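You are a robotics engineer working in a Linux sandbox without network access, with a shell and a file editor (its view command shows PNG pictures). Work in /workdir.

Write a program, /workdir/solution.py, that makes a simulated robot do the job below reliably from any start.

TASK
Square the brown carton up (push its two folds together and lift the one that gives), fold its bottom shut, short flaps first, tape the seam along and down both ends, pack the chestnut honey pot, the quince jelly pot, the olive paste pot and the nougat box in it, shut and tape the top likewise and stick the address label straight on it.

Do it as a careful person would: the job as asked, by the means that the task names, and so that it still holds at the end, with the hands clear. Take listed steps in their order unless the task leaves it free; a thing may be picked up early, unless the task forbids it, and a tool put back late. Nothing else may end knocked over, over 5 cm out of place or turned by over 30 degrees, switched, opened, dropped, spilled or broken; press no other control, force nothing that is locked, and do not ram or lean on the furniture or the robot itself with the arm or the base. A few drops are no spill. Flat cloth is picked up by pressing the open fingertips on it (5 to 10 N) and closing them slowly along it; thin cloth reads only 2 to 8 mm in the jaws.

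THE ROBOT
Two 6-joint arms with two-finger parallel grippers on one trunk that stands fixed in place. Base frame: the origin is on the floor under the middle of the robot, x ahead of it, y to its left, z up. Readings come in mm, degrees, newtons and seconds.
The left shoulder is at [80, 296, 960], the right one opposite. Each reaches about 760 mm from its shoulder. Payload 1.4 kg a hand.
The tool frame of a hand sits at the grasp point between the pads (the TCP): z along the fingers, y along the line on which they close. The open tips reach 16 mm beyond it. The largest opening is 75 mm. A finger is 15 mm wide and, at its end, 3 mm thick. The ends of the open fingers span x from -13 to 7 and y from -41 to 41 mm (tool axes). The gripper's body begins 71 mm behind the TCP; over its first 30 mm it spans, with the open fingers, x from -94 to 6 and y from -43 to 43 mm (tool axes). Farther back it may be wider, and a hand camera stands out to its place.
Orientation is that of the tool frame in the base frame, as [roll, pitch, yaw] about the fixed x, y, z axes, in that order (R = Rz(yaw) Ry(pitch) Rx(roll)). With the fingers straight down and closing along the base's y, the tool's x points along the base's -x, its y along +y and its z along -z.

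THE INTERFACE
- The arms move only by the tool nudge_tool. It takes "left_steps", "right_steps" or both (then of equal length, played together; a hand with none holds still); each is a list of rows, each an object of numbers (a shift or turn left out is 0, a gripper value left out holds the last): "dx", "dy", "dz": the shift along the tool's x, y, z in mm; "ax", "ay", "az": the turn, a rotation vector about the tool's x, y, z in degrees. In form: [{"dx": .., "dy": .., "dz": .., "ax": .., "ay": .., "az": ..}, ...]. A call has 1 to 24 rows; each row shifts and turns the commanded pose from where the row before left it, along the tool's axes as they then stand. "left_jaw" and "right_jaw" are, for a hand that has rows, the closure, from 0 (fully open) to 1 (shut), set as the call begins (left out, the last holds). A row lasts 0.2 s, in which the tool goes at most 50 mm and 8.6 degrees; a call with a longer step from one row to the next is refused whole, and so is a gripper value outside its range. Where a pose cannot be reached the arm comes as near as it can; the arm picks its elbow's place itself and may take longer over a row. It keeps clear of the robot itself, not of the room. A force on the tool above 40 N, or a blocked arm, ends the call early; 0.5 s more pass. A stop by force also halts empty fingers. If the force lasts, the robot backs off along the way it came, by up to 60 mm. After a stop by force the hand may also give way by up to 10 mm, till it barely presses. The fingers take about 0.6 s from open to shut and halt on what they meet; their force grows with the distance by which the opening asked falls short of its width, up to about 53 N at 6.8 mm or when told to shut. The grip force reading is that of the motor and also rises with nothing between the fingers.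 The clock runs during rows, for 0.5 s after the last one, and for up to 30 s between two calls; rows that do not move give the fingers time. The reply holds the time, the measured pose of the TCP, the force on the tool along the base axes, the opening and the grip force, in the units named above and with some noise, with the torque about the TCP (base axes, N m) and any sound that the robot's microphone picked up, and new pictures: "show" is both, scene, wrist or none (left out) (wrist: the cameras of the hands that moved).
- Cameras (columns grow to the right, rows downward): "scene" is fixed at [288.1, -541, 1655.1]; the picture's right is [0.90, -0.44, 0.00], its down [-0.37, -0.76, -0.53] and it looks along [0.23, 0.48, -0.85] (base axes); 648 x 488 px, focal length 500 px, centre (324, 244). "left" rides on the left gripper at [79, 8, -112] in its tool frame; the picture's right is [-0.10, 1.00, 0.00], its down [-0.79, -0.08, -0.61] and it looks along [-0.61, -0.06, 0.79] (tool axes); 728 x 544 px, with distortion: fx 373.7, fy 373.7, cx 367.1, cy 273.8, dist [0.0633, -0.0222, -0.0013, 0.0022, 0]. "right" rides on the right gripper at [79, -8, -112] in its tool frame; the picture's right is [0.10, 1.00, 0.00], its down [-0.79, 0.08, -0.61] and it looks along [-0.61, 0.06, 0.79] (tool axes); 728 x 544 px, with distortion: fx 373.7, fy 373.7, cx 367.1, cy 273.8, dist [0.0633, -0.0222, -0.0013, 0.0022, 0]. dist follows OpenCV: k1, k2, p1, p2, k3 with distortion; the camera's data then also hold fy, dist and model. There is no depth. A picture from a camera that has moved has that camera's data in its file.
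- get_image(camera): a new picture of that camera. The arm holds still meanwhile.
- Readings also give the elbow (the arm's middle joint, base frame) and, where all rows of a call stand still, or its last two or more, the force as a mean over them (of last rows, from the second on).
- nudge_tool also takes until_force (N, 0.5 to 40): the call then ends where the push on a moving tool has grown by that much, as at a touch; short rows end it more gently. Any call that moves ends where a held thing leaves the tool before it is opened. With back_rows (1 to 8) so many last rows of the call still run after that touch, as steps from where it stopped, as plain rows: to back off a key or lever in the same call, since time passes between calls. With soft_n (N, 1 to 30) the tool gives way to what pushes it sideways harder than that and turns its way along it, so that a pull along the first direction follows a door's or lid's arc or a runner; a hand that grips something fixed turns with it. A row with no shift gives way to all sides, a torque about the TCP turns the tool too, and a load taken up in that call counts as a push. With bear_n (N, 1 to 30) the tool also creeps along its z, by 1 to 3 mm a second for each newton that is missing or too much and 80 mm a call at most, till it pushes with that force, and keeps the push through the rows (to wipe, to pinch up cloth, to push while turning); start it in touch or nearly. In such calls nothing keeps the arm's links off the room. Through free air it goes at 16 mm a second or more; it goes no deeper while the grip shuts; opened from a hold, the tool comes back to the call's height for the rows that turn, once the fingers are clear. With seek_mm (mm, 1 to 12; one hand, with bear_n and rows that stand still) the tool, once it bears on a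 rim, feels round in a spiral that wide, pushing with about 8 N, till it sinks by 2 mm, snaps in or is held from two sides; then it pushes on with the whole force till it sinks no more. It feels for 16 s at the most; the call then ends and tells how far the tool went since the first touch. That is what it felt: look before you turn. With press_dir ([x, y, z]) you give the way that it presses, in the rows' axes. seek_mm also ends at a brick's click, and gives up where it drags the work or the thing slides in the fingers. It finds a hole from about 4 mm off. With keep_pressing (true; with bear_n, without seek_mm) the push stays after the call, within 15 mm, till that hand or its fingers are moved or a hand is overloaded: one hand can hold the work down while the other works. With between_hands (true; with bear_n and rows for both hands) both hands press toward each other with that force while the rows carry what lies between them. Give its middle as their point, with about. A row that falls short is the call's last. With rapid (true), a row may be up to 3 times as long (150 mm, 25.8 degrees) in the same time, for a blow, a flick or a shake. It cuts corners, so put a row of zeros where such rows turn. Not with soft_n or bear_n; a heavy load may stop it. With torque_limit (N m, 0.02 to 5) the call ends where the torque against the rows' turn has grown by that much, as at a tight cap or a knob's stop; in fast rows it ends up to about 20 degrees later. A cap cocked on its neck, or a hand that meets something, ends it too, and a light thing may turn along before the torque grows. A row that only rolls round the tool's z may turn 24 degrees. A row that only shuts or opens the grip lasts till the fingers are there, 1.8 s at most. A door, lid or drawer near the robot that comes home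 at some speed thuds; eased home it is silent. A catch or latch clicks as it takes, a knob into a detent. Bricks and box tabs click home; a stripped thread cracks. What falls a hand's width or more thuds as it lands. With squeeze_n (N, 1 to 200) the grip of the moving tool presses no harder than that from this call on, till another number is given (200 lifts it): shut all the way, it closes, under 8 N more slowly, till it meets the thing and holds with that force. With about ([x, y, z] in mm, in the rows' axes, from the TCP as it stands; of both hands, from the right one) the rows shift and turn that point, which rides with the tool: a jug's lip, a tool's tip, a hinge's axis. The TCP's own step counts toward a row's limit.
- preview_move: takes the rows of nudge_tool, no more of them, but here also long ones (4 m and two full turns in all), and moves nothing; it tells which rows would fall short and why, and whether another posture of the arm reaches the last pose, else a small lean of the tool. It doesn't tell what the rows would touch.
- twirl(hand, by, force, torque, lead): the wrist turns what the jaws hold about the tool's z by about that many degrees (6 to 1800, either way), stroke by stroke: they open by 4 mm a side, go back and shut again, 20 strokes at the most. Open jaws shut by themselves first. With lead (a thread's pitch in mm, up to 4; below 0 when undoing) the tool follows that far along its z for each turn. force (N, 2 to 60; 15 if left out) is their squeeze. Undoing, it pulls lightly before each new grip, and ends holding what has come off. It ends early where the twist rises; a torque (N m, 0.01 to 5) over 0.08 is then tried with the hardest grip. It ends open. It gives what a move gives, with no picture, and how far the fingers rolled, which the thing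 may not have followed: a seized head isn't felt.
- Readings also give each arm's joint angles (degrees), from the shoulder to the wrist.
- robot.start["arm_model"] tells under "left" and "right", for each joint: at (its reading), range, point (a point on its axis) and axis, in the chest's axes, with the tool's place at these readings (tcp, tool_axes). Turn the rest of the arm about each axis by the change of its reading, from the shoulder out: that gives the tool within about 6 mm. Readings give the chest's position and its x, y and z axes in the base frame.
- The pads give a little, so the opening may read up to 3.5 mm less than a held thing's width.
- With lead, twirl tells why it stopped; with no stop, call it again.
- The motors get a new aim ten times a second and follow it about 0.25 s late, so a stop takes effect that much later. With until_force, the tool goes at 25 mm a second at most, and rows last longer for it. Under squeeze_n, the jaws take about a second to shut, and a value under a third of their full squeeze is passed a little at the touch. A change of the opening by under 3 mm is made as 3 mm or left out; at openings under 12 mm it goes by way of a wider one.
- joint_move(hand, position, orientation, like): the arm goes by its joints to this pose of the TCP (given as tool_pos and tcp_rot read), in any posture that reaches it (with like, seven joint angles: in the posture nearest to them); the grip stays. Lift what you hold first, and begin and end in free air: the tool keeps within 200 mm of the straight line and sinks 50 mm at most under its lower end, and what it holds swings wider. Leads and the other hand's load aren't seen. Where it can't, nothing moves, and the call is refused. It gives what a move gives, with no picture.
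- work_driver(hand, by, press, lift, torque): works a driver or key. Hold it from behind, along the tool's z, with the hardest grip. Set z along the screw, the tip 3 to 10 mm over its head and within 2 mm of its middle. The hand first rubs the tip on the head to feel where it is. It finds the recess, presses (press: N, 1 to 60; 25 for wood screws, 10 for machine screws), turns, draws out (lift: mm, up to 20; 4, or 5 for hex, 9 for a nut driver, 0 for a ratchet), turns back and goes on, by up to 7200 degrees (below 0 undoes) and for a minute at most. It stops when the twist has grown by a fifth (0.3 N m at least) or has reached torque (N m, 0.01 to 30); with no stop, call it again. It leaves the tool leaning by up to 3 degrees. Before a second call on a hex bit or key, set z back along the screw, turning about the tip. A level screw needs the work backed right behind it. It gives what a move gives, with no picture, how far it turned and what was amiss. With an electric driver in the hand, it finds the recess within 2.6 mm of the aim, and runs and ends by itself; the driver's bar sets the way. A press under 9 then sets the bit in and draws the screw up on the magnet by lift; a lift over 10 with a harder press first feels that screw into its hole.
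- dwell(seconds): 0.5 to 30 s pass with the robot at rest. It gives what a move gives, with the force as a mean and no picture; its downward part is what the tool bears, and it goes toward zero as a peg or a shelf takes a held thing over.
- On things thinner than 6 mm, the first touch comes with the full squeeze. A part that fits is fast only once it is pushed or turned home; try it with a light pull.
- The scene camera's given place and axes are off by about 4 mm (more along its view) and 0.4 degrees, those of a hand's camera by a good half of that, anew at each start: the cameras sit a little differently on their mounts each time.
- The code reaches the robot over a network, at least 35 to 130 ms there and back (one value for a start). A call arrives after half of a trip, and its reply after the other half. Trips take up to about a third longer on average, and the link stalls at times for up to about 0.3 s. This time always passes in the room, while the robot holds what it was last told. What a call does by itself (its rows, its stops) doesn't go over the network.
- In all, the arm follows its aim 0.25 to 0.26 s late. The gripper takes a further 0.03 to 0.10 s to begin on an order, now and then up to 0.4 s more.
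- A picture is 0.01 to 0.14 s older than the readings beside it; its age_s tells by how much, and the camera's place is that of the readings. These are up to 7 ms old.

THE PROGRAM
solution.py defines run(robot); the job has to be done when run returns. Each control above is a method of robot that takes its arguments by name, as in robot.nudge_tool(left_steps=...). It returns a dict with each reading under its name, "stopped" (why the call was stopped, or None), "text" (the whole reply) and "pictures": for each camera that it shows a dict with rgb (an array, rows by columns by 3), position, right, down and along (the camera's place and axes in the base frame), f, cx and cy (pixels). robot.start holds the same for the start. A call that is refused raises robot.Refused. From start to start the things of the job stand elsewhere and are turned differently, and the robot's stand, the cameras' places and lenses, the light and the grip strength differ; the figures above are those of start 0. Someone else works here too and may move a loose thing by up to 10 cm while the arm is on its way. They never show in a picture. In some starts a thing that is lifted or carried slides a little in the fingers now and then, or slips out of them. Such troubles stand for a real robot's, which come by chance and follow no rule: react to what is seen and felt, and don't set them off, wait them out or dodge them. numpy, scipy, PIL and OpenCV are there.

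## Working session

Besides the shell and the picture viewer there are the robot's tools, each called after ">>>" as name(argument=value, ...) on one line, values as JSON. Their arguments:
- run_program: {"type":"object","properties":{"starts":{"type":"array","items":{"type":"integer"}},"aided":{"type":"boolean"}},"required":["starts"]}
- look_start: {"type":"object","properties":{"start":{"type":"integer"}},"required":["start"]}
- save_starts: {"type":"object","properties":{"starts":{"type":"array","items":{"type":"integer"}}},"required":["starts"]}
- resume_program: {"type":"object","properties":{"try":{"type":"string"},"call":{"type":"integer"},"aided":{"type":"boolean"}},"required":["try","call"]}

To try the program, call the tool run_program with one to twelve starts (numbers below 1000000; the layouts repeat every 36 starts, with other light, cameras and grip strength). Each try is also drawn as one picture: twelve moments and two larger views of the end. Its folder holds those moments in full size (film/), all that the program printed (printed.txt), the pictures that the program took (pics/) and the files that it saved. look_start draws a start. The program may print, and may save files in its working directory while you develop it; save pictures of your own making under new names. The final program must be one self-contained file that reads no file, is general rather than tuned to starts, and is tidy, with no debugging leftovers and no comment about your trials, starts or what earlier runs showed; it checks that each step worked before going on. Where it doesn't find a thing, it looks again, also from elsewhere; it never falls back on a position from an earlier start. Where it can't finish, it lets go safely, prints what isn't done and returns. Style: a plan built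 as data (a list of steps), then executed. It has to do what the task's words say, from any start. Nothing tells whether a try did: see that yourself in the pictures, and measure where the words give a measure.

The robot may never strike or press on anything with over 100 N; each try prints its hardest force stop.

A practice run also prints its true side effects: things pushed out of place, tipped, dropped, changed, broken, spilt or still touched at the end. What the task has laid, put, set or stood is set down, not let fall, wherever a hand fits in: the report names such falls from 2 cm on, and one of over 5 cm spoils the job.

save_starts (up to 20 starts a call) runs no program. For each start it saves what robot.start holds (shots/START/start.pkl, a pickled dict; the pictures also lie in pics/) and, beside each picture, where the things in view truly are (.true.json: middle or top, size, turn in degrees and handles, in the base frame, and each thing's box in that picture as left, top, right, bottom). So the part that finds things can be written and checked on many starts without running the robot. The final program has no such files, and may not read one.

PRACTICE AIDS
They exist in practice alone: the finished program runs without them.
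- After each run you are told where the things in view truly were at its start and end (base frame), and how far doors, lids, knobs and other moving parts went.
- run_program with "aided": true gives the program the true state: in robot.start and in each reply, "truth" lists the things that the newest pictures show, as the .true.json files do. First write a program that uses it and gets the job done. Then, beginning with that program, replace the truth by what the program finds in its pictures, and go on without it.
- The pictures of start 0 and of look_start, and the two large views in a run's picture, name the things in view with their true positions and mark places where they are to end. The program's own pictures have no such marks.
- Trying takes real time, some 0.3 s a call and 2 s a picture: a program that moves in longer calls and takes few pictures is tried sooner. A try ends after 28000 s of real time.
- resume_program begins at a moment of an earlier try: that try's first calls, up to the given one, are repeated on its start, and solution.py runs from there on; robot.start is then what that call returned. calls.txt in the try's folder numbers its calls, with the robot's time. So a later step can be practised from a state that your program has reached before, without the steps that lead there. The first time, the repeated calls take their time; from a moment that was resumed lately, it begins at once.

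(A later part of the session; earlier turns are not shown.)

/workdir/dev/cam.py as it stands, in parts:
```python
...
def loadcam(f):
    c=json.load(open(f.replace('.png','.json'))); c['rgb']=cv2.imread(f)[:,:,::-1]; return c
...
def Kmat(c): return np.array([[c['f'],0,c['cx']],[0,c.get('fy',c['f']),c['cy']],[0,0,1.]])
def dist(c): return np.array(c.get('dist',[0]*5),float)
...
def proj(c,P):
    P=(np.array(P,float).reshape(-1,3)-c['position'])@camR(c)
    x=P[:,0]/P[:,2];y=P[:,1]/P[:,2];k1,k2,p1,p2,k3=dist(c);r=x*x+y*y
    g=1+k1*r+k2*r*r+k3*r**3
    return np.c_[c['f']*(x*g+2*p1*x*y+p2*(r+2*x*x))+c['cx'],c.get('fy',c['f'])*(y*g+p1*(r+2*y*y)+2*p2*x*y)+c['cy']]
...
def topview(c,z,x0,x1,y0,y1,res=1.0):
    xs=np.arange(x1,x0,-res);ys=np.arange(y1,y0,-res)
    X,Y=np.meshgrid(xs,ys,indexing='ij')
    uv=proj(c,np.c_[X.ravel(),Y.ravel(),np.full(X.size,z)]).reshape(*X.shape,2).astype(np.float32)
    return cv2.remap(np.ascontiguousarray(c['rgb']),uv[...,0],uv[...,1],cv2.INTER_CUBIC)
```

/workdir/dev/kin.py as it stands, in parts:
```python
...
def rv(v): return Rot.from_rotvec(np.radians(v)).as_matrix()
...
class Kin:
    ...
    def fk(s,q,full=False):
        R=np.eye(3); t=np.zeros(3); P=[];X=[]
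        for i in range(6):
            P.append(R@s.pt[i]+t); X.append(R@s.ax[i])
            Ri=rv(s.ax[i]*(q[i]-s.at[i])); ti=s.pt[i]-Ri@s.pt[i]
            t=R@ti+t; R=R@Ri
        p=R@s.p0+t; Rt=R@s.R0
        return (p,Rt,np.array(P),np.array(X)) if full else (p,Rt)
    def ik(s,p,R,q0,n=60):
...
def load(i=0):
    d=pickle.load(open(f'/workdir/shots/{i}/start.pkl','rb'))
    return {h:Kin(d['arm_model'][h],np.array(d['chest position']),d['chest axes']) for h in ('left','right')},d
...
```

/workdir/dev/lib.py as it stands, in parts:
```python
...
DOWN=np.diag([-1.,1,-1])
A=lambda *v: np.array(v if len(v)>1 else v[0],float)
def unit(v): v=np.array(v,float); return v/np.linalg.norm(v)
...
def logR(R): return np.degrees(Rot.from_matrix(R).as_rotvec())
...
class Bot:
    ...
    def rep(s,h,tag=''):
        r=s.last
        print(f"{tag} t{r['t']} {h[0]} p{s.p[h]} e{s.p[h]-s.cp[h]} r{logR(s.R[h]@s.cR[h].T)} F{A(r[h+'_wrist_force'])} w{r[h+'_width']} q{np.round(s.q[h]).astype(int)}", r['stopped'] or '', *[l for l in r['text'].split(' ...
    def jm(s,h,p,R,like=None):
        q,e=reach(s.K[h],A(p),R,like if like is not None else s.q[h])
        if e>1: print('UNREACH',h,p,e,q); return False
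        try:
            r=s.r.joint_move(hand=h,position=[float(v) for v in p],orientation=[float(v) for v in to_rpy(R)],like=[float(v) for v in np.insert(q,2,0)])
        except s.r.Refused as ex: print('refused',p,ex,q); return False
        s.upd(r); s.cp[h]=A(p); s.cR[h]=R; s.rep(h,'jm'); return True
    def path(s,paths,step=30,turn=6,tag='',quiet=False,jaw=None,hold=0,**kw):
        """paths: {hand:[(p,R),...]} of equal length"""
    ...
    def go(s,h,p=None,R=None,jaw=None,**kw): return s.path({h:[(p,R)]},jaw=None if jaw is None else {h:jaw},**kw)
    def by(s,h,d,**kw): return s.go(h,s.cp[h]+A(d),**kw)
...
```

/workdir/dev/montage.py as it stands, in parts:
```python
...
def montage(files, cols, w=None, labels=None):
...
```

View /workdir/v/a.png

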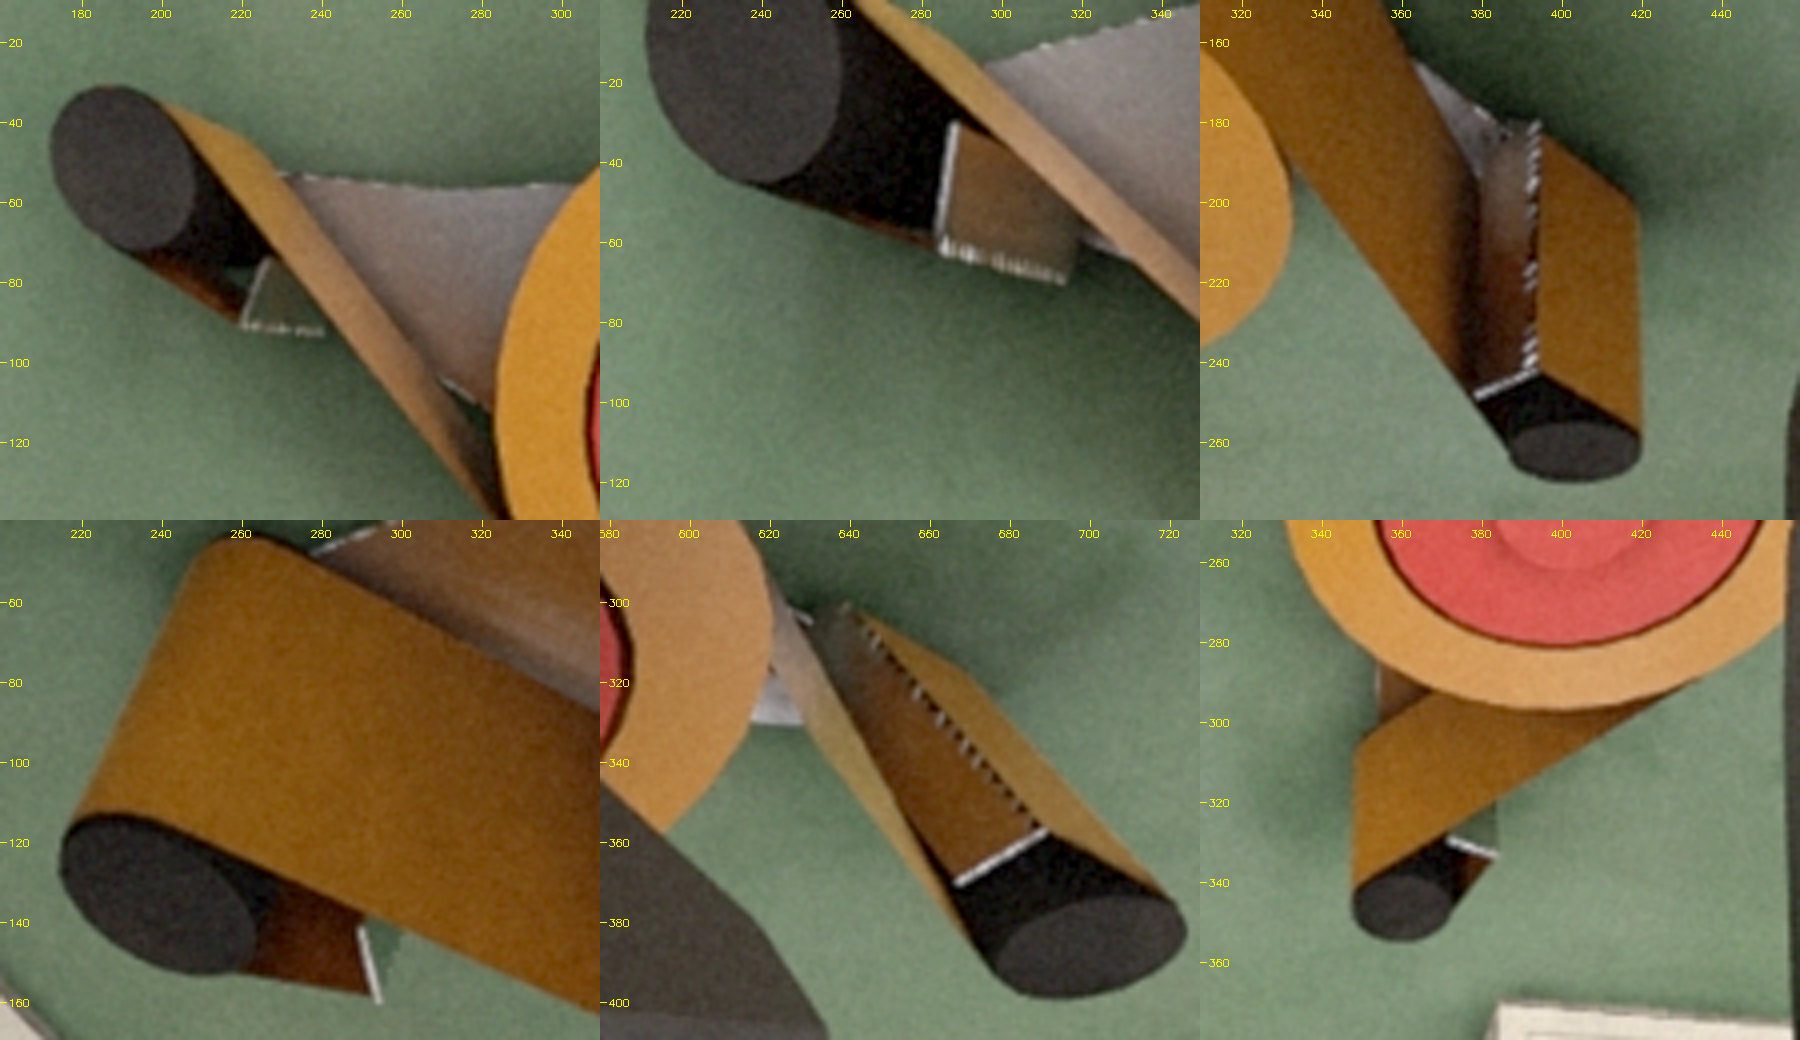

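```bash
cd /workdir; cat > solution.py <<'E'
import sys; sys.path.insert(0,'/workdir/dev')
from lib import *
import pickle, io, contextlib
def run(robot):
    b=Bot(robot); rng=np.random.default_rng(1)
    T={t['name']:t for t in robot.start['truth']}
    c=T['brown carton']; y=np.radians(c['yaw']); mid=A(c['centre'])+80*A(np.cos(y),np.sin(y),0)
    data=[]; seen={}
    with contextlib.redirect_stdout(io.StringIO()):
      for h,o,sg in (('right','left',1),('left','right',-1)):
        b.jm(o,[200,sg*500,1000],DOWN)
        K=b.K[h]; n=0
        while n<22:
            q=A(rng.uniform(-5,55),rng.uniform(-10,60),rng.uniform(40,140),rng.uniform(-30,85),rng.uniform(45,135),rng.uniform(-110,110))
            p,R=K.fk(q); e=p+R@A(79,-8*sg,-112)
            if not(880<p[2]<1080 and 200<p[0]<620 and e[2]>930 and e[0]>200 and abs(p[1])<380): continue
            d=R.T@(mid-e); L=np.linalg.norm(d)
            if L>520 or unit(d)@unit([-.35,0.03*sg,.93])<0.975: continue
            if not b.jm(h,p,R,like=q): continue
            if n%2: b.by(h,rng.normal(0,8,3))
            pic=b.pic(h); n+=1
            for t in b.truth: seen[t['name']]=t
            data.append(dict(h=h,q=b.q[h],qc=K.ik(b.cp[h],b.cR[h],b.q[h])[0],p=b.p[h],R=b.R[h],pic=pic,F=b.last[h+'_wrist_force']))
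        b.jm(h,[300,-sg*300,1000],DOWN)
    pickle.dump(dict(data=data,truth=T,scene=b.pic('scene')),open('cal.pkl','wb'))
    for n in ('red tape gun','leaflet'): print(seen.get(n))
E
```

```text
(no output)
```

>>> run_program(starts=[2,27], aided=true)

```text
start 2: the program ran to its end; ended at 93 s after 115 calls; force stops 0; side effects: none; picture: runs/006_start2/film.png
truly, at the start (base frame, mm): brown carton middle [445.0, -230.0, 722.0], turned -90.0 degrees; chestnut honey pot middle [449.0, 18.0, 753.0], turned 155.0 degrees; brown carton inside top [400.0, -230.0, 803.0], turned -90.0 degrees; quince jelly pot middle [357.0, 73.0, 753.0], turned -109.0 degrees; olive paste pot middle [455.0, 130.0, 753.0], turned 30.0 degrees; nougat box middle [476.0, -73.0, 755.0], turned 83.0 degrees; address label middle [560.0, -10.0, 795.0], turned -90.0 degrees; brown carton left bottom flap middle [357.0, -200.0, 728.0], turned to 0.0 degrees (shut 90.0, open 0.0); brown carton front bottom flap middle [354.0, -230.0, 722.0], turned to 0.0 degrees (shut 90.0, open 0.0); brown carton left wall middle [445.0, -200.0, 728.0], turned to 2.0 degrees (shut 90.0, open 0.0); brown carton back bottom flap middle [354.0, -390.0, 731.0], turned to 0.0 degrees (shut 90.0, open 0.0); brown carton left top flap middle [532.0, -200.0, 728.0], turned to 0.0 degrees (shut 90.0, open 0.0); brown carton front top flap middle [536.0, -230.0, 722.0], turned to 0.0 degrees (shut 90.0, open 0.0); brown carton right bottom flap middle [357.0, -420.0, 725.0], turned to -0.0 degrees (shut 90.0, open 0.0); brown carton back wall middle [445.0, -390.0, 731.0], turned to 178.0 degrees (shut 90.0, open 0.0); brown carton right wall middle [445.0, -420.0, 725.0],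 turned to 2.0 degrees (shut 90.0, open 0.0)
truly, at the end (base frame, mm): brown carton middle [445.0, -230.0, 722.0], turned -90.0 degrees; chestnut honey pot middle [449.0, 18.0, 753.0], turned 155.0 degrees; brown carton inside top [400.0, -230.0, 803.0], turned -90.0 degrees; quince jelly pot middle [357.0, 73.0, 753.0], turned -109.0 degrees; olive paste pot middle [455.0, 130.0, 753.0], turned 30.0 degrees; nougat box middle [476.0, -73.0, 755.0], turned 83.0 degrees; address label middle [560.0, -10.0, 795.0], turned -90.0 degrees; brown carton right bottom flap middle [357.0, -420.0, 725.0], turned to -0.0 degrees (shut 90.0, open 0.0); brown carton back bottom flap middle [354.0, -390.0, 731.0], turned to 0.0 degrees (shut 90.0, open 0.0); brown carton right wall middle [445.0, -420.0, 725.0], turned to 2.0 degrees (shut 90.0, open 0.0); brown carton back wall middle [445.0, -390.0, 731.0], turned to 178.0 degrees (shut 90.0, open 0.0); red tape gun middle [469.0, -616.0, 749.0], turned 10.0 degrees; brown carton front bottom flap middle [354.0, -230.0, 722.0], turned to 0.0 degrees (shut 90.0, open 0.0); brown carton left bottom flap middle [357.0, -200.0, 728.0], turned to 0.0 degrees (shut 90.0, open 0.0); brown carton right top flap middle [532.0, -420.0, 725.0], turned to -0.0 degrees (shut 90.0, open 0.0); brown carton back top flap middle [536.0, -390.0, 731.0], turned to 0.0 degrees (shut 90.0, open 0.0)
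truly, parts that move: brown carton left bottom flap turns from 90 (shut) to 0 (open) degrees: 0 at the start, 0 to 0 on the way, 0 at the end; brown carton front bottom flap turns from 90 (shut) to 0 (open) degrees: 0 at the start, 0 to 0 on the way, 0 at the end; brown carton left wall turns from 90 (shut) to 0 (open) degrees: 2 at the start, 2 to 2 on the way, 2 at the end; brown carton back bottom flap turns from 90 (shut) to 0 (open) degrees: 0 at the start, 0 to 0 on the way, 0 at the end; brown carton left top flap turns from 90 (shut) to 0 (open) degrees: 0 at the start, 0 to 0 on the way, 0 at the end; brown carton front top flap turns from 90 (shut) to 0 (open) degrees: 0 at the start, 0 to 0 on the way, 0 at the end; brown carton right bottom flap turns from 90 (shut) to 0 (open) degrees: -0 at the start, -0 to -0 on the way, -0 at the end; brown carton back wall turns from 90 (shut) to 0 (open) degrees: 178 at the start, 178 to 178 on the way, 178 at the end
None
None

start 27: the program ran to its end; ended at 86 s after 115 calls; force stops 0; side effects: none; picture: runs/006_start27/film.png
truly, at the start (base frame, mm): brown carton middle [444.0, -172.0, 722.0], turned -83.0 degrees; chestnut honey pot middle [328.0, 14.0, 753.0], turned -130.0 degrees; brown carton inside top [400.0, -177.0, 803.0], turned -83.0 degrees; quince jelly pot middle [330.0, 103.0, 753.0], turned 80.0 degrees; olive paste pot middle [483.0, 23.0, 753.0], turned -167.0 degrees; nougat box middle [471.0, 157.0, 755.0], turned 25.0 degrees; address label middle [593.0, 58.0, 795.0], turned -80.0 degrees; brown carton left bottom flap middle [354.0, -153.0, 728.0], turned to 0.0 degrees (shut 90.0, open 0.0); brown carton front bottom flap middle [354.0, -183.0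, 722.0], turned to 0.0 degrees (shut 90.0, open 0.0); brown carton left wall middle [440.0, -142.0, 728.0], turned to 2.0 degrees (shut 90.0, open 0.0); brown carton back bottom flap middle [373.0, -342.0, 731.0], turned to 0.0 degrees (shut 90.0, open 0.0); brown carton right bottom flap middle [381.0, -371.0, 725.0], turned to -0.0 degrees (shut 90.0, open 0.0); brown carton back wall middle [464.0, -331.0, 731.0], turned to 178.0 degrees (shut 90.0, open 0.0); brown carton left top flap middle [527.0, -131.0, 728.0], turned to 0.0 degrees (shut 90.0, open 0.0); brown carton front top flap middle [535.0, -161.0, 722.0], turned to 0.0 degrees (shut 90.0, open 0.0); brown carton right wall middle [468.0, -361.0, 725.0], turned to 2.0 degrees (shut 90.0, open 0.0)
truly, at the end (base frame, mm): chestnut honey pot middle [328.0, 14.0, 753.0], turned -130.0 degrees; brown carton inside top [400.0, -177.0, 803.0], turned -83.0 degrees; quince jelly pot middle [330.0, 103.0, 753.0], turned 80.0 degrees; olive paste pot middle [483.0, 23.0, 753.0], turned -167.0 degrees; nougat box middle [471.0, 157.0, 755.0], turned 25.0 degrees; address label middle [593.0, 58.0, 795.0], turned -80.0 degrees; brown carton right bottom flap middle [381.0, -371.0, 725.0], turned to -0.0 degrees (shut 90.0, open 0.0); brown carton back bottom flap middle [373.0, -342.0, 731.0], turned to 0.0 degrees (shut 90.0, open 0.0); red tape gun middle [483.0, -527.0, 749.0], turned 8.0 degrees; brown carton right wall middle [468.0, -361.0, 725.0], turned to 2.0 degrees (shut 90.0, open 0.0); brown carton back wall middle [464.0, -331.0, 731.0], turned to 178.0 degrees (shut 90.0, open 0.0); brown carton front bottom flap middle [354.0, -183.0, 722.0], turned to 0.0 degrees (shut 90.0, open 0.0)
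truly, parts that move: brown carton left bottom flap turns from 90 (shut) to 0 (open) degrees: 0 at the start, 0 to 0 on the way, 0 at the end; brown carton front bottom flap turns from 90 (shut) to 0 (open) degrees: 0 at the start, 0 to 0 on the way, 0 at the end; brown carton left wall turns from 90 (shut) to 0 (open) degrees: 2 at the start, 2 to 2 on the way, 2 at the end; brown carton back bottom flap turns from 90 (shut) to 0 (open) degrees: 0 at the start, 0 to 0 on the way, 0 at the end; brown carton right bottom flap turns from 90 (shut) to 0 (open) degrees: -0 at the start, -0 to -0 on the way, -0 at the end; brown carton back wall turns from 90 (shut) to 0 (open) degrees: 178 at the start, 178 to 178 on the way, 178 at the end; brown carton left top flap turns from 90 (shut) to 0 (open) degrees: 0 at the start, 0 to 0 on the way, 0 at the end; brown carton front top flap turns from 90 (shut) to 0 (open) degrees: 0 at the start, 0 to 0 on the way, 0 at the end
{'name': 'red tape gun', 'centre': [483.0, -527.0, 749.0], 'size': [307.0, 125.0, 58.0], 'yaw': 8.0, 'tilt': 0, 'foot_top_z': [720.0, 778.0], 'handles': [[393.0, -558.0, 749.0]]}
None
```

```bash
cd /workdir; cat > dev/t2.py <<'E'
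import sys; sys.path.insert(0,'/workdir/dev')
from lib import *; from montage import montage
D=pickle.load(open('runs/006_start2/cal.pkl','rb'))
ims=[d['pic']['rgb'][:,:,::-1].copy() for d in D['data'][::4]]
for h in ('right','left'):
    S=np.array([d['pic']['rgb'] for d in D['data'] if d['h']==h]+[d['pic']['rgb'] for d in pickle.load(open('runs/006_start27/cal.pkl','rb'))['data'] if d['h']==h]).astype(float)
    sat=(S.max(3)-S.min(3)); m=(np.percentile(sat,85,axis=0)<22).astype(np.uint8)
    m=cv2.morphologyEx(m,cv2.MORPH_OPEN,np.ones((3,3)))
    cs=cv2.findContours(m,cv2.RETR_EXTERNAL,cv2.CHAIN_APPROX_NONE)[0]; c=max(cs,key=cv2.contourArea)
    print(h,cv2.approxPolyDP(c,3,True).reshape(-1,2).tolist())
c=loadcam('shots/18/pics/000_scene.png')
tv=topview(c,731,240,550,-370,50,0.5)[:,:,::-1].copy()
cv2.imwrite('v/a.png',np.hstack([tv,cv2.resize(montage(ims[:9],3,280),(840,tv.shape[0]))]))
E
python3 dev/t2.py
```

```text
right [[57, 413], [58, 421], [117, 505], [124, 510], [144, 512], [133, 536], [135, 542], [546, 543], [554, 535], [547, 512], [549, 503], [630, 410], [611, 382], [496, 276], [465, 234], [461, 234], [454, 270], [457, 449], [453, 457], [350, 451], [350, 412], [346, 407], [333, 402], [244, 398], [259, 301], [261, 217], [221, 259], [113, 338]]
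left [[683, 408], [673, 397], [669, 401], [660, 390], [662, 383], [656, 382], [657, 377], [632, 348], [513, 262], [475, 222], [472, 246], [476, 296], [494, 412], [395, 418], [385, 428], [388, 464], [383, 467], [281, 472], [281, 278], [273, 242], [268, 240], [238, 281], [115, 398], [96, 431], [149, 481], [150, 474], [155, 475], [154, 486], [185, 518], [181, 543], [603, 543], [594, 517], [597, 515], [606, 529], [630, 526], [666, 482], [664, 476], [671, 475], [663, 471], [661, 457], [688, 458], [682, 448], [685, 442], [668, 438], [679, 421], [676, 412]]
```

View /workdir/v/a.png

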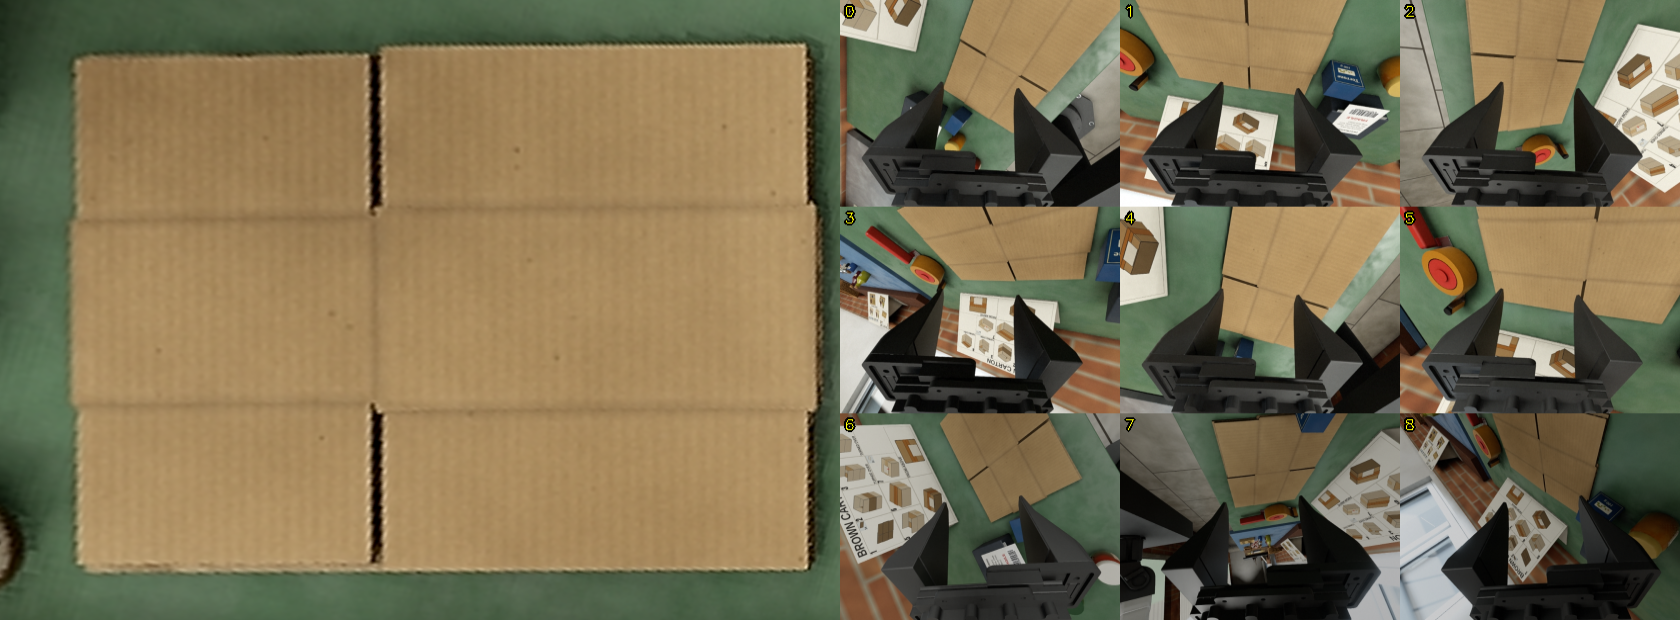

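```bash
cd /workdir; cat > dev/fit.py <<'E'
from lib import *
from scipy.ndimage import map_coordinates
L,W,TH,FL=220.,160.,3.5,81.
CORN=np.array([[a,b,c] for a in (-1,1) for b in (-1,1) for c in (-1,1)],float)
EDG=[(i,j) for i in range(8) for j in range(i) if bin(i^j).count('1')==1]
def slabs(shear=90.,flaps=np.zeros(8)):
    """corners (12,8,3); walls front,left,back,right; then bottom flaps, top flaps. origin: middle of tube"""
    t=np.radians(shear); d=A(-np.cos(t),np.sin(t),0)*W; Z=A(0,0,1)
    H=np.array([[-L/2,0,0],[L/2,0,0]]); H=np.vstack([H,H[::-1]+d])-d/2
    out=[None]*12
    for k in range(4):
        a,b=H[k],H[(k+1)%4]; n=np.linalg.norm(b-a); e=(b-a)/n; o=A(e[1],-e[0],0); m=(a+b)/2+o*TH/2
        hz=50.5 if k%2==0 else 47.
        out[k]=m+CORN@np.array([e*n/2,o*TH/2,Z*hz])
        for j,s in enumerate((-1,1)):
            f=np.radians(flaps[4*j+k]); u=s*Z*np.cos(f)-o*np.sin(f)
            out[4+4*j+k]=m+s*Z*hz+u*FL/2+CORN@np.array([e*(n/2-3),np.cross(e,u)*TH/2,u*FL/2])
    return np.array(out)
GR={'right':[[57,413],[124,510],[133,543],[554,543],[549,503],[636,410],[611,378],[496,272],[465,228],[452,234],[450,270],[453,447],[355,447],[355,398],[244,394],[275,301],[275,212],[258,212],[221,255],[113,334]],
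    'left':[[690,408],[632,342],[513,256],[478,214],[462,218],[470,296],[488,408],[380,414],[380,460],[287,466],[287,278],[279,234],[264,232],[234,277],[111,394],[90,431],[181,543],[603,543],[680,480]]}
def handmask(h,shape):
    m=np.zeros(shape[:2],np.uint8)
    if h in GR: cv2.fillPoly(m,[np.array(GR[h])],1); m=cv2.dilate(m,np.ones((15,15)))
    return m
def brown(rgb):
    f=cv2.GaussianBlur(rgb.astype(np.float32),(0,0),0.8); s=f.sum(2)+30
    a=(f[...,0]-f[...,1])/s; b=(f[...,1]-f[...,2])/s
    return a,b
def cartonness(rgb):
    a,b=brown(rgb)
    return np.clip(np.minimum((a+0.06)/0.14,(b-0.02)/0.07),0,1)*np.clip((0.2-a)/0.04,0,1)
def silhouette(c,S,shape):
    m=np.zeros(shape[:2],np.uint8); uv=proj(c,S.reshape(-1,3)).reshape(len(S),-1,2)
    for u in uv: cv2.fillConvexPoly(m,cv2.convexHull(np.clip(u*8,-1e5,1e5).astype(np.int32)),1,shift=3)
    return m
def moved(c,x,piv=None):
    R=rv(x[3:6]); c=dict(c); piv=c['position'] if piv is None else piv
    for k in ('right','down','along'): c[k]=R@c[k]
    c['position']=R@(c['position']-piv)+piv+x[:3]; return c
def undist(c,mask):
    K=Kmat(c); c2=dict(c); c2['dist']=np.zeros(5); c2['rgb']=cv2.undistort(c['rgb'],K,dist(c))
    return c2,1-cv2.undistort(1-mask,K,dist(c))
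def samples(c,S,blocked,n=10):
    sil=silhouette(c,S,blocked.shape); H,Wd=sil.shape
    I=np.array([(8*s+i,8*s+j) for s in range(len(S)) for i,j in EDG]); V=S.reshape(-1,3)
    I=I[np.linalg.norm(V[I[:,0]]-V[I[:,1]],axis=1)>20]
    I=np.repeat(I,n,0); t=np.tile((np.arange(n)+.5)/n,len(I)//n)[:,None]
    P=V[I[:,0]]*(1-t)+V[I[:,1]]*t; uv=proj(c,P); e=proj(c,P+0.01*(V[I[:,1]]-V[I[:,0]]))-uv
    nr=np.c_[e[:,1],-e[:,0]]/np.linalg.norm(e,axis=1)[:,None]
    at=lambda m,p,o: map_coordinates(m,[p[:,1],p[:,0]],order=0,cval=o)
    a,b=at(sil,uv+1.5*nr,1),at(sil,uv-1.5*nr,1)
    nr*=np.where(a>b,-1,1)[:,None]
    ok=(a!=b)&(at(blocked,uv,1)==0)&(at(sil,uv+8*nr,1)==0)
    return I[ok],t[ok],uv[ok],nr[ok]
def search(F,blocked,uv,nr,rad,w=3):
    s=np.arange(-rad-w,rad+w+1); P=uv[:,None]+s[None,:,None]*nr[:,None]
    v=map_coordinates(F,[P[...,1],P[...,0]],order=1,mode='nearest'); bl=map_coordinates(blocked,[P[...,1],P[...,0]],order=0,cval=1)
    n=len(s)-2*w
    g=sum(v[:,w-k:w-k+n]-v[:,w+k:w+k+n] for k in range(1,w+1))/w
    g[(bl[:,:n]+bl[:,2*w:])>0]=0
    k=np.clip((g*(1-0.3*(s[w:-w]/rad)**2)).argmax(1),1,n-2); r=np.arange(len(k))
    a,b,c=g[r,k-1],g[r,k],g[r,k+1]
    return k-rad+np.clip(0.5*(a-c)/np.minimum(a-2*b+c,-1e-6),-1,1),b
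def fitcam(c,S,blocked,rads=(50,40,30,20,12,8,5,4,4)):
    F=cartonness(c['rgb']); x=np.zeros(6); sig=A(20,20,20,5,5,5); V=S.reshape(-1,3)
    for rad in rads:
        I,t,uv,nr=samples(moved(c,x),S,blocked); d,g=search(F,blocked,uv,nr,rad); ok=g>0.35
        P=(V[I[:,0]]*(1-t)+V[I[:,1]]*t)[ok]; nr=nr[ok]; tg=uv[ok]+nr*d[ok,None]
        f=lambda x: ((proj(moved(c,x),P)-tg)*nr).sum(1)
        for _ in range(3):
            r=f(x); J=np.array([(f(x+1e-3*e)-r)/1e-3 for e in np.eye(6)]).T
            sc=max(rad/4,0.8); w=1/(1+(r/sc)**2)/sc**2/4
            Hs=J.T@(J*w[:,None])+np.diag(sig**-2)
            x=x-np.linalg.solve(Hs,J.T@(w*r)+x/sig**2)
    return x,f(x),Hs,tg
E
cat > dev/t3.py <<'E'
import sys; sys.path.insert(0,'/workdir/dev')
from fit import *; from montage import montage
for run in ('006_start2','006_start27'):
    D=pickle.load(open(f'runs/{run}/cal.pkl','rb')); c=D['truth']['brown carton']; y=np.radians(c['yaw']); u=A(np.cos(y),np.sin(y),0)
    R=np.array([-u,[0,0,1],np.cross(-u,[0,0,1])]).T; o=A(c['centre'])+80*u; o[2]=723.5+2.8
    S=slabs(2)@R.T+o; ims=[]
    for d in D['data']:
        c,bl=undist(d['pic'],handmask(d['h'],(544,728)))
        x,r,Hs,tg=fitcam(c,S,bl); d['x']=x; d['H']=Hs; d['ok']=(np.abs(r)<1.5).mean()
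        dp=rv(x[3:])@(d['p']-c['position'])+c['position']+x[:3]-d['p']
        if run.endswith('2'): print(d['h'][0],np.round(d['q']).astype(int),'dtcp',dp,'rot(tool)',d['R'].T@x[3:],'n',len(r),round(d['ok'],2),'sd',np.sqrt(np.diag(np.linalg.inv(Hs)))[:3].max().round(1))
        im=c['rgb'][:,:,::-1].copy(); cv2.drawContours(im,cv2.findContours(silhouette(moved(c,x),S,im.shape),0,1)[0],-1,(255,0,255),2); ims.append(im)
    pickle.dump(D,open(f'runs/{run}/cal2.pkl','wb'))
cv2.imwrite('v/a.png',montage(ims[::3],5,300))
E
python3 dev/t3.py
```

```text
r [ 12  -3 114  46  99 -99] dtcp [-2.8 -2.  -2. ] rot(tool) [-1.2  0.9  1.6] n 59 0.95 sd 7.9
r [ 38  30  81  75 121 -62] dtcp [ 2.2 -0.6  2.5] rot(tool) [0.3 1.7 1. ] n 98 1.0 sd 11.4
r [  1  16  86  73  85 -53] dtcp [-0.9 -3.5 -0.1] rot(tool) [-0.   2.   1.4] n 67 1.0 sd 5.5
r [ 15  -2 114  61 107 -70] dtcp [-0.5 -3.9  1.3] rot(tool) [-0.5  1.5  1.4] n 62 1.0 sd 6.1
r [ 20  10 106  52 103  18] dtcp [ 2.  -2.  -0.7] rot(tool) [2.  0.5 0.8] n 68 1.0 sd 3.7
r [ 44   0 116  57 126 -11] dtcp [ 1.6 -4.   3.4] rot(tool) [1.3 1.  0.9] n 78 1.0 sd 12.1
r [ 18  18  83  83 118 -97] dtcp [ 0.8 -3.1  2.3] rot(tool) [-0.5  1.4  1.9] n 95 0.96 sd 6.7
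r [ -3  -3 111  60  90 -83] dtcp [-2.1 -1.6 -1.2] rot(tool) [-0.9  1.3  1.5] n 56 1.0 sd 6.6
r [ -2  -6 127  38  85  80] dtcp [-0.4 -5.3 -3.6] rot(tool) [ 0.9 -1.1  1.3] n 61 1.0 sd 6.5
r [ 44  29  86  81 134  83] dtcp [-4.6 -2.2  5.5] rot(tool) [-0.9 -2.2  1.1] n 60 0.95 sd 11.2
r [ 17   1  86  76 106  99] dtcp [ 0.8 -8.1 -1.6] rot(tool) [ 0.4 -1.6  1.1] n 69 1.0 sd 8.2
r [   9    4   98   62   95 -103] dtcp [-3.2 -2.8 -2.4] rot(tool) [-1.1  1.   1.5] n 61 0.97 sd 8.4
r [ 35  11 107  62 127  61] dtcp [-0.1 -4.9  2. ] rot(tool) [ 0.4 -1.4  0.6] n 126 0.99 sd 2.5
r [ 24  14  92  76 109 -65] dtcp [ 2.3 -3.7  1.7] rot(tool) [-0.   1.5  1.3] n 70 1.0 sd 8.1
r [  6  -8 101  68  90  60] dtcp [ 0.1 -4.4 -2.4] rot(tool) [ 1.4 -0.7  1. ] n 113 0.99 sd 4.6
r [ 14  -9 113  60  98  17] dtcp [ 2.6 -1.7 -0.9] rot(tool) [1.6 0.6 1.7] n 82 0.99 sd 5.5
r [   2   30   82   62   94 -100] dtcp [-3.3 -1.9 -0.2] rot(tool) [-1.1  1.1  2.1] n 42 1.0 sd 5.6
r [  3  -9 126  37  93  66] dtcp [ 0.9 -3.  -2. ] rot(tool) [ 1.3 -0.7  1.6] n 62 1.0 sd 5.7
r [ 22  42  78  72 123  26] dtcp [ 1.5 -1.4  2. ] rot(tool) [ 0.6 -1.1  1.5] n 46 1.0 sd 5.9
r [ 39  10  93  78 129 -59] dtcp [ 0.8 -2.2  0.8] rot(tool) [0.4 1.9 1.1] n 156 1.0 sd 6.1
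r [  4  43  64  77 107   8] dtcp [ 0.9 -2.6  0.5] rot(tool) [ 1.2 -0.2  0.9] n 42 1.0 sd 9.7
r [ 32  28  76  81 113 102] dtcp [ 4.9  8.3 -1.4] rot(tool) [ 0.4 -2.5  0.8] n 79 0.94 sd 3.5
l [ 44  46  49  56  80 -10] dtcp [-3.2 -0.7 -2. ] rot(tool) [-0.4 -0.2  1.4] n 78 1.0 sd 3.3
l [52 44 68 39 76 77] dtcp [-1.4 -1.6 -3.5] rot(tool) [-0.1 -0.8  1.2] n 117 0.97 sd 2.6
l [ 40  38  59  50  68 104] dtcp [ 1.4 -1.4 -1.5] rot(tool) [ 0.5 -0.4  1.3] n 150 0.99 sd 14.2
l [41 34 92 16 68 94] dtcp [-1.  -0.9 -0.2] rot(tool) [ 0.2 -0.5  1.2] n 134 0.98 sd 7.4
l [ 42  13 113  14  65 -68] dtcp [-1.4  2.2 -3.3] rot(tool) [-0.7  0.5  0.7] n 84 1.0 sd 3.7
l [ 48  35  71  44  74 -14] dtcp [-3.1 -1.2 -2.6] rot(tool) [-0.4  0.1  1.3] n 88 0.99 sd 2.6
l [ 47  22  94  32  76 -31] dtcp [-4.1  0.6 -2.4] rot(tool) [-0.4  0.2  1. ] n 101 1.0 sd 2.7
l [39 44 89  6 56 97] dtcp [-2.7 -1.7 -0.1] rot(tool) [-0.  -0.4  1.4] n 126 0.98 sd 4.1
l [54 10 97 29 84 20] dtcp [ 2.4 19.7 -0.3] rot(tool) [ 2.1 -0.5  0.4] n 75 0.95 sd 6.1
l [39 51 47 59 50 10] dtcp [-1.8 -1.7 -2.5] rot(tool) [-0.7 -0.2  1.1] n 84 1.0 sd 3.3
l [ 43  16 126 -13  70  60] dtcp [ 3.9  1.2 -2.2] rot(tool) [0.1 0.2 1.5] n 57 1.0 sd 11.6
l [ 45  22 106  20  71  28] dtcp [-2.1  0.3 -3.4] rot(tool) [-0.3 -0.8  1.3] n 79 1.0 sd 4.4
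l [ 48  20 125 -13  72  87] dtcp [-3.3  1.1 -2.4] rot(tool) [-0.3 -0.4  2. ] n 93 0.96 sd 4.0
l [ 46  17 107  11  65  17] dtcp [-2.5 -0.1 -1.1] rot(tool) [-0.6 -0.3  1.3] n 72 0.99 sd 3.9
l [ 37  36  75  51  59 -19] dtcp [ 0.7  0.2 -0.9] rot(tool) [-0.9 -0.6  1. ] n 101 1.0 sd 2.6
l [ 47  17 100  31  73 -36] dtcp [-3.6 -0.6 -2.4] rot(tool) [-0.8 -0.1  1.3] n 99 1.0 sd 3.0
l [ 45  20 114   4  75  77] dtcp [-5.1 -1.8  0.7] rot(tool) [-0.  -0.3  2.1] n 89 0.96 sd 4.8
l [ 53  35  67  51  78 -68] dtcp [-2.7 -0.1 -3.7] rot(tool) [-0.6  0.1  1.2] n 82 0.96 sd 4.2
l [42 30 98  6 68 80] dtcp [ 5.6  0.1 -7.2] rot(tool) [0.2 0.7 1.7] n 77 0.99 sd 10.0
l [ 39  19 123  -6  58  63] dtcp [-4.4 -0.1  1. ] rot(tool) [-0.  -0.4  1.5] n 80 1.0 sd 4.0
l [  48   38   83   21   68 -105] dtcp [ 3.4 -0.2  3.1] rot(tool) [0.5 0.4 1. ] n 64 0.97 sd 6.5
l [51 57 41 47 81 58] dtcp [-2.  -2.7 -2.4] rot(tool) [-0.3 -0.7  1.1] n 90 0.99 sd 4.0
```

View /workdir/v/a.png

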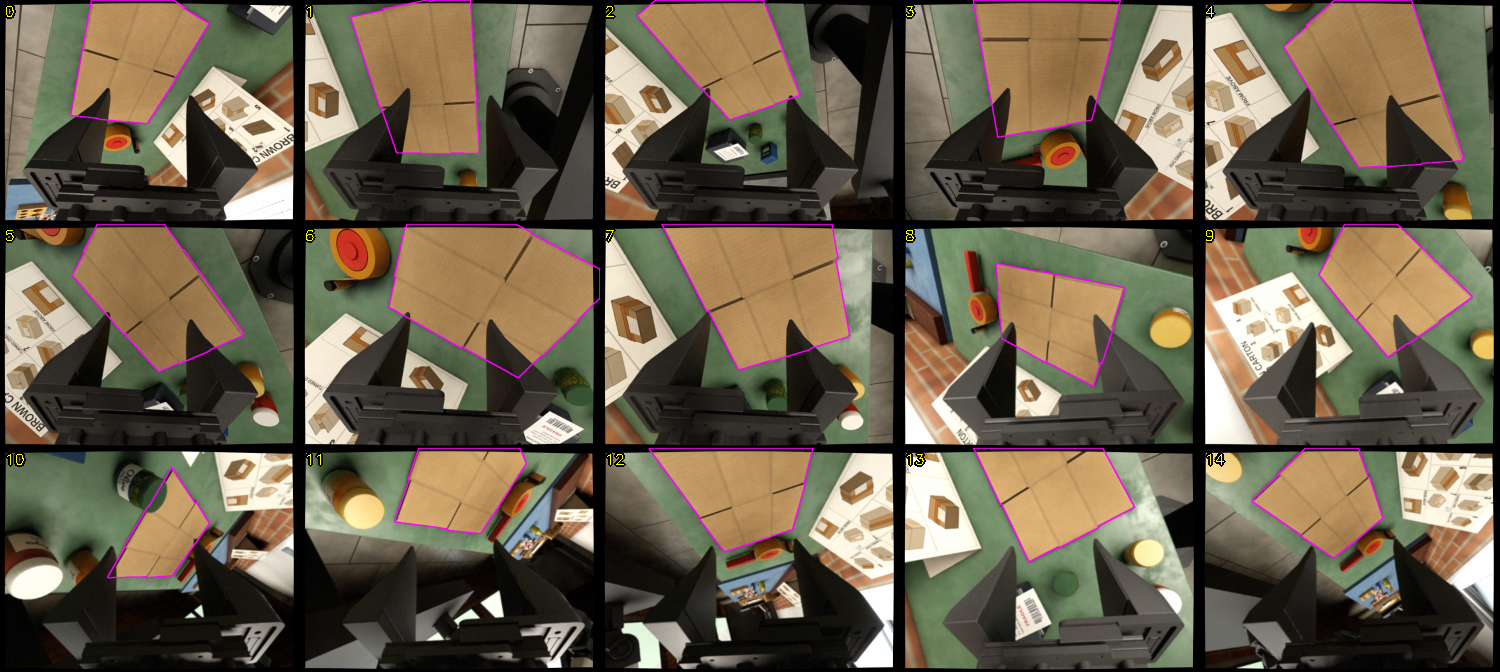

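```bash
cd /workdir; cat > dev/t4.py <<'E'
import sys; sys.path.insert(0,'/workdir/dev')
from fit import *
from scipy.optimize import least_squares
np.set_printoptions(precision=2)
K=load(0)[0]
def grav(k,q):
    p,R,P,X=k.fk(q,True); com=[(P[1]+P[2])/2,(P[2]+P[3])/2,P[4],p+R@A(-40,0,-110)]; m=[1.3,1.0,0.5,0.9]; first=[1,2,3,5]
    return A([sum(np.dot(X[j],np.cross(c-P[j],[0,0,-9.81e-3*mm])) for c,mm,f in zip(com,m,first) if f>=j) for j in range(6)])
for run in ('006_start2','006_start27'):
  D=pickle.load(open(f'runs/{run}/cal2.pkl','rb'))
  for h in ('right','left'):
    ds=[d for d in D['data'] if d['h']==h]; k=K[h]
    for d in ds: d['g']=grav(k,d['q']); d['b']=np.tanh((d['qc']-d['q'])/0.3)
    for mode in ('none','off','off+sag','off+sag+sign','off+sag+sign+back'):
        def f(x,raw=False):
            out=[]
            for d in ds:
                dq=x[:6]*('off' in mode)+('sag' in mode)*x[12:18]*d['g']+('sign' in mode)*x[18:24]*np.tanh(d['g']/0.05)+('back' in mode)*x[24:30]*d['b']
                p0,R0=k.fk(d['q']); p,R=k.fk(d['q']+dq); o=R0.T@(d['pic']['position']-p0)
                e=np.r_[p+R@(o+x[6:9])-d['pic']['position'],logR(R@rv(x[9:12])@R0.T)]-d['x']
                out.append(e if raw else np.linalg.cholesky(d['H']).T@e)
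            if raw: return np.array(out)
            return np.r_[np.ravel(out),x[:6]/3,x[6:9]/2,x[9:12]/0.3,x[12:]/1]
        r=least_squares(f,np.zeros(30),loss='soft_l1',f_scale=2); e=f(r.x,True)
        print(run[4:],h,mode,'cost',round(r.cost),'med',np.median(np.abs(e),0))
        if 'back' in mode: print('   ',r.x[:6],r.x[6:12],'\n    sag',r.x[12:18],'sign',r.x[18:24],'back',r.x[24:])
E
python3 dev/t4.py
```

```text
start2 right none cost 1789 med [1.81 1.25 2.17 1.03 0.51 0.6 ]
start2 right off cost 284 med [1.79 2.79 1.01 0.4  0.34 0.13]
start2 right off+sag cost 214 med [1.66 1.42 0.77 0.28 0.17 0.18]
start2 right off+sag+sign cost 206 med [1.77 1.39 0.8  0.25 0.18 0.19]
start2 right off+sag+sign+back cost 157 med [1.55 1.81 0.84 0.25 0.17 0.16]
    [0.19 0.94 0.66 0.32 1.45 1.79] [ 0.96  0.76  0.33 -0.07 -0.22  0.03] 
    sag [ 0.   -0.06 -0.25  0.43 -1.7  -0.05] sign [ 0.    0.1   0.07  0.16  0.1  -0.88] back [-0.11 -0.14 -0.08 -0.14 -0.06 -0.42]
start2 left none cost 410 med [2.89 1.3  1.5  0.21 0.47 0.3 ]
start2 left off cost 345 med [1.98 1.06 0.9  0.18 0.2  0.25]
start2 left off+sag cost 310 med [2.09 0.83 1.11 0.18 0.21 0.27]
start2 left off+sag+sign cost 290 med [1.58 0.97 1.13 0.17 0.16 0.23]
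start2 left off+sag+sign+back cost 192 med [1.66 1.12 0.68 0.14 0.18 0.26]
    [ 0.05 -1.96  2.72 -1.24 -1.91 -1.01] [ 1.43 -1.43  4.02  0.09  0.04  0.09] 
    sag [ 0.    0.13 -0.38  1.16  0.8   0.04] sign [ 0.   -0.21  0.28 -0.14  2.33  0.17] back [-0.25 -0.19 -0.09 -0.13 -0.08 -0.27]
start27 right none cost 2412 med [3.87 5.56 1.8  0.9  1.39 0.8 ]
start27 right off cost 1342 med [2.82 1.57 1.74 0.56 0.67 0.48]
start27 right off+sag cost 1269 med [1.43 2.06 1.24 0.48 0.39 0.5 ]
start27 right off+sag+sign cost 1265 med [1.17 1.71 1.4  0.51 0.38 0.6 ]
start27 right off+sag+sign+back cost 813 med [2.08 2.12 1.79 0.44 0.35 0.62]
    [-1.12  1.7   0.04  2.14 -1.27  0.72] [-2.52  2.58  7.64  0.23  0.02 -0.14] 
    sag [ 0.   -0.16 -0.33  1.02 -1.38 -0.  ] sign [ 0.    0.18  0.   -0.27 -0.09 -0.37] back [ 0.45 -0.06  0.11 -0.42 -0.55 -0.76]
start27 left none cost 6733 med [ 6.01 11.86 13.5   3.43  0.88  0.75]
start27 left off cost 1478 med [2.48 3.03 4.1  0.75 0.54 0.34]
start27 left off+sag cost 1305 med [2.78 2.08 2.46 0.44 0.64 0.28]
start27 left off+sag+sign cost 1291 med [2.78 2.18 1.91 0.38 0.61 0.21]
start27 left off+sag+sign+back cost 1019 med [3.15 1.88 2.11 0.39 0.46 0.35]
    [-0.65  1.44 -1.96  1.44  0.89 -2.21] [-1.07 -5.03  8.77 -0.62  0.52  0.09] 
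    sag [ 0.   -0.05  0.22  1.5   3.75 -0.04] sign [ 0.    0.16 -0.21  0.16 -0.17 -0.9 ] back [ 0.   -0.11  0.09 -0.4   0.02 -0.31]
```

```bash
cd /workdir; cat >> dev/lib.py <<'E'
    def state(s,tag='',cams=('scene',)):
        T={}
        for c in cams:
            s.pic(c)
            for t in s.truth or []: T[t['name']]=t
        s.T=T; o=tag+' |'
        for n,t in T.items():
            if n=='brown carton': o+=f" C{t['centre']} y{t['yaw']} t{t['tilt']}"
            elif 'flap' in n or 'wall' in n: o+=' '+''.join(w[0] for w in n.split()[2:]).replace('bf','B').replace('tf','T')+f"{t['now']:.0f}"
            elif 'gun' in n or 'tape' in n: o+=f" {n}{t.get('centre')} y{t.get('yaw')} t{t.get('tilt')}"
        print(o); return T
E
cat > solution.py <<'E'
import sys; sys.path.insert(0,'/workdir/dev')
from lib import *
def run(robot):
    b=Bot(robot); L,R_='left','right'
    RL=rv([-25,0,0])@DOWN; RR=rv([25,0,0])@DOWN
    b.path({L:[([395,60,860],RL)],R_:[([395,-380,860],RR)]},jaw={L:1,R_:1})
    b.path({L:[([395,49,760],RL)],R_:[([395,-372,760],RR)]})
    z={}
    for h in (L,R_):
        b.by(h,[0,0,-40],until_force=6,step=5,tag='touch'); z[h]=b.p[h][2]
        b.go(h,A(b.p[h][0],b.p[h][1],z[h]+1))
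    b.state('down')
    b.by(L,[0,-10,0],step=3)
    b.by(R_,[0,30,0],until_force=6,step=3,tag='fold')
    b.state('fold')
    p0=b.p[R_].copy()
    for th in (8,15,25,40,55,70,85):
        t=np.radians(th)
        b.go(R_,p0+A(0,160*(1-np.cos(t))+5,160*np.sin(t)-5),step=8); b.rep(L); b.state(str(th))
E
```

```text
(no output)
```

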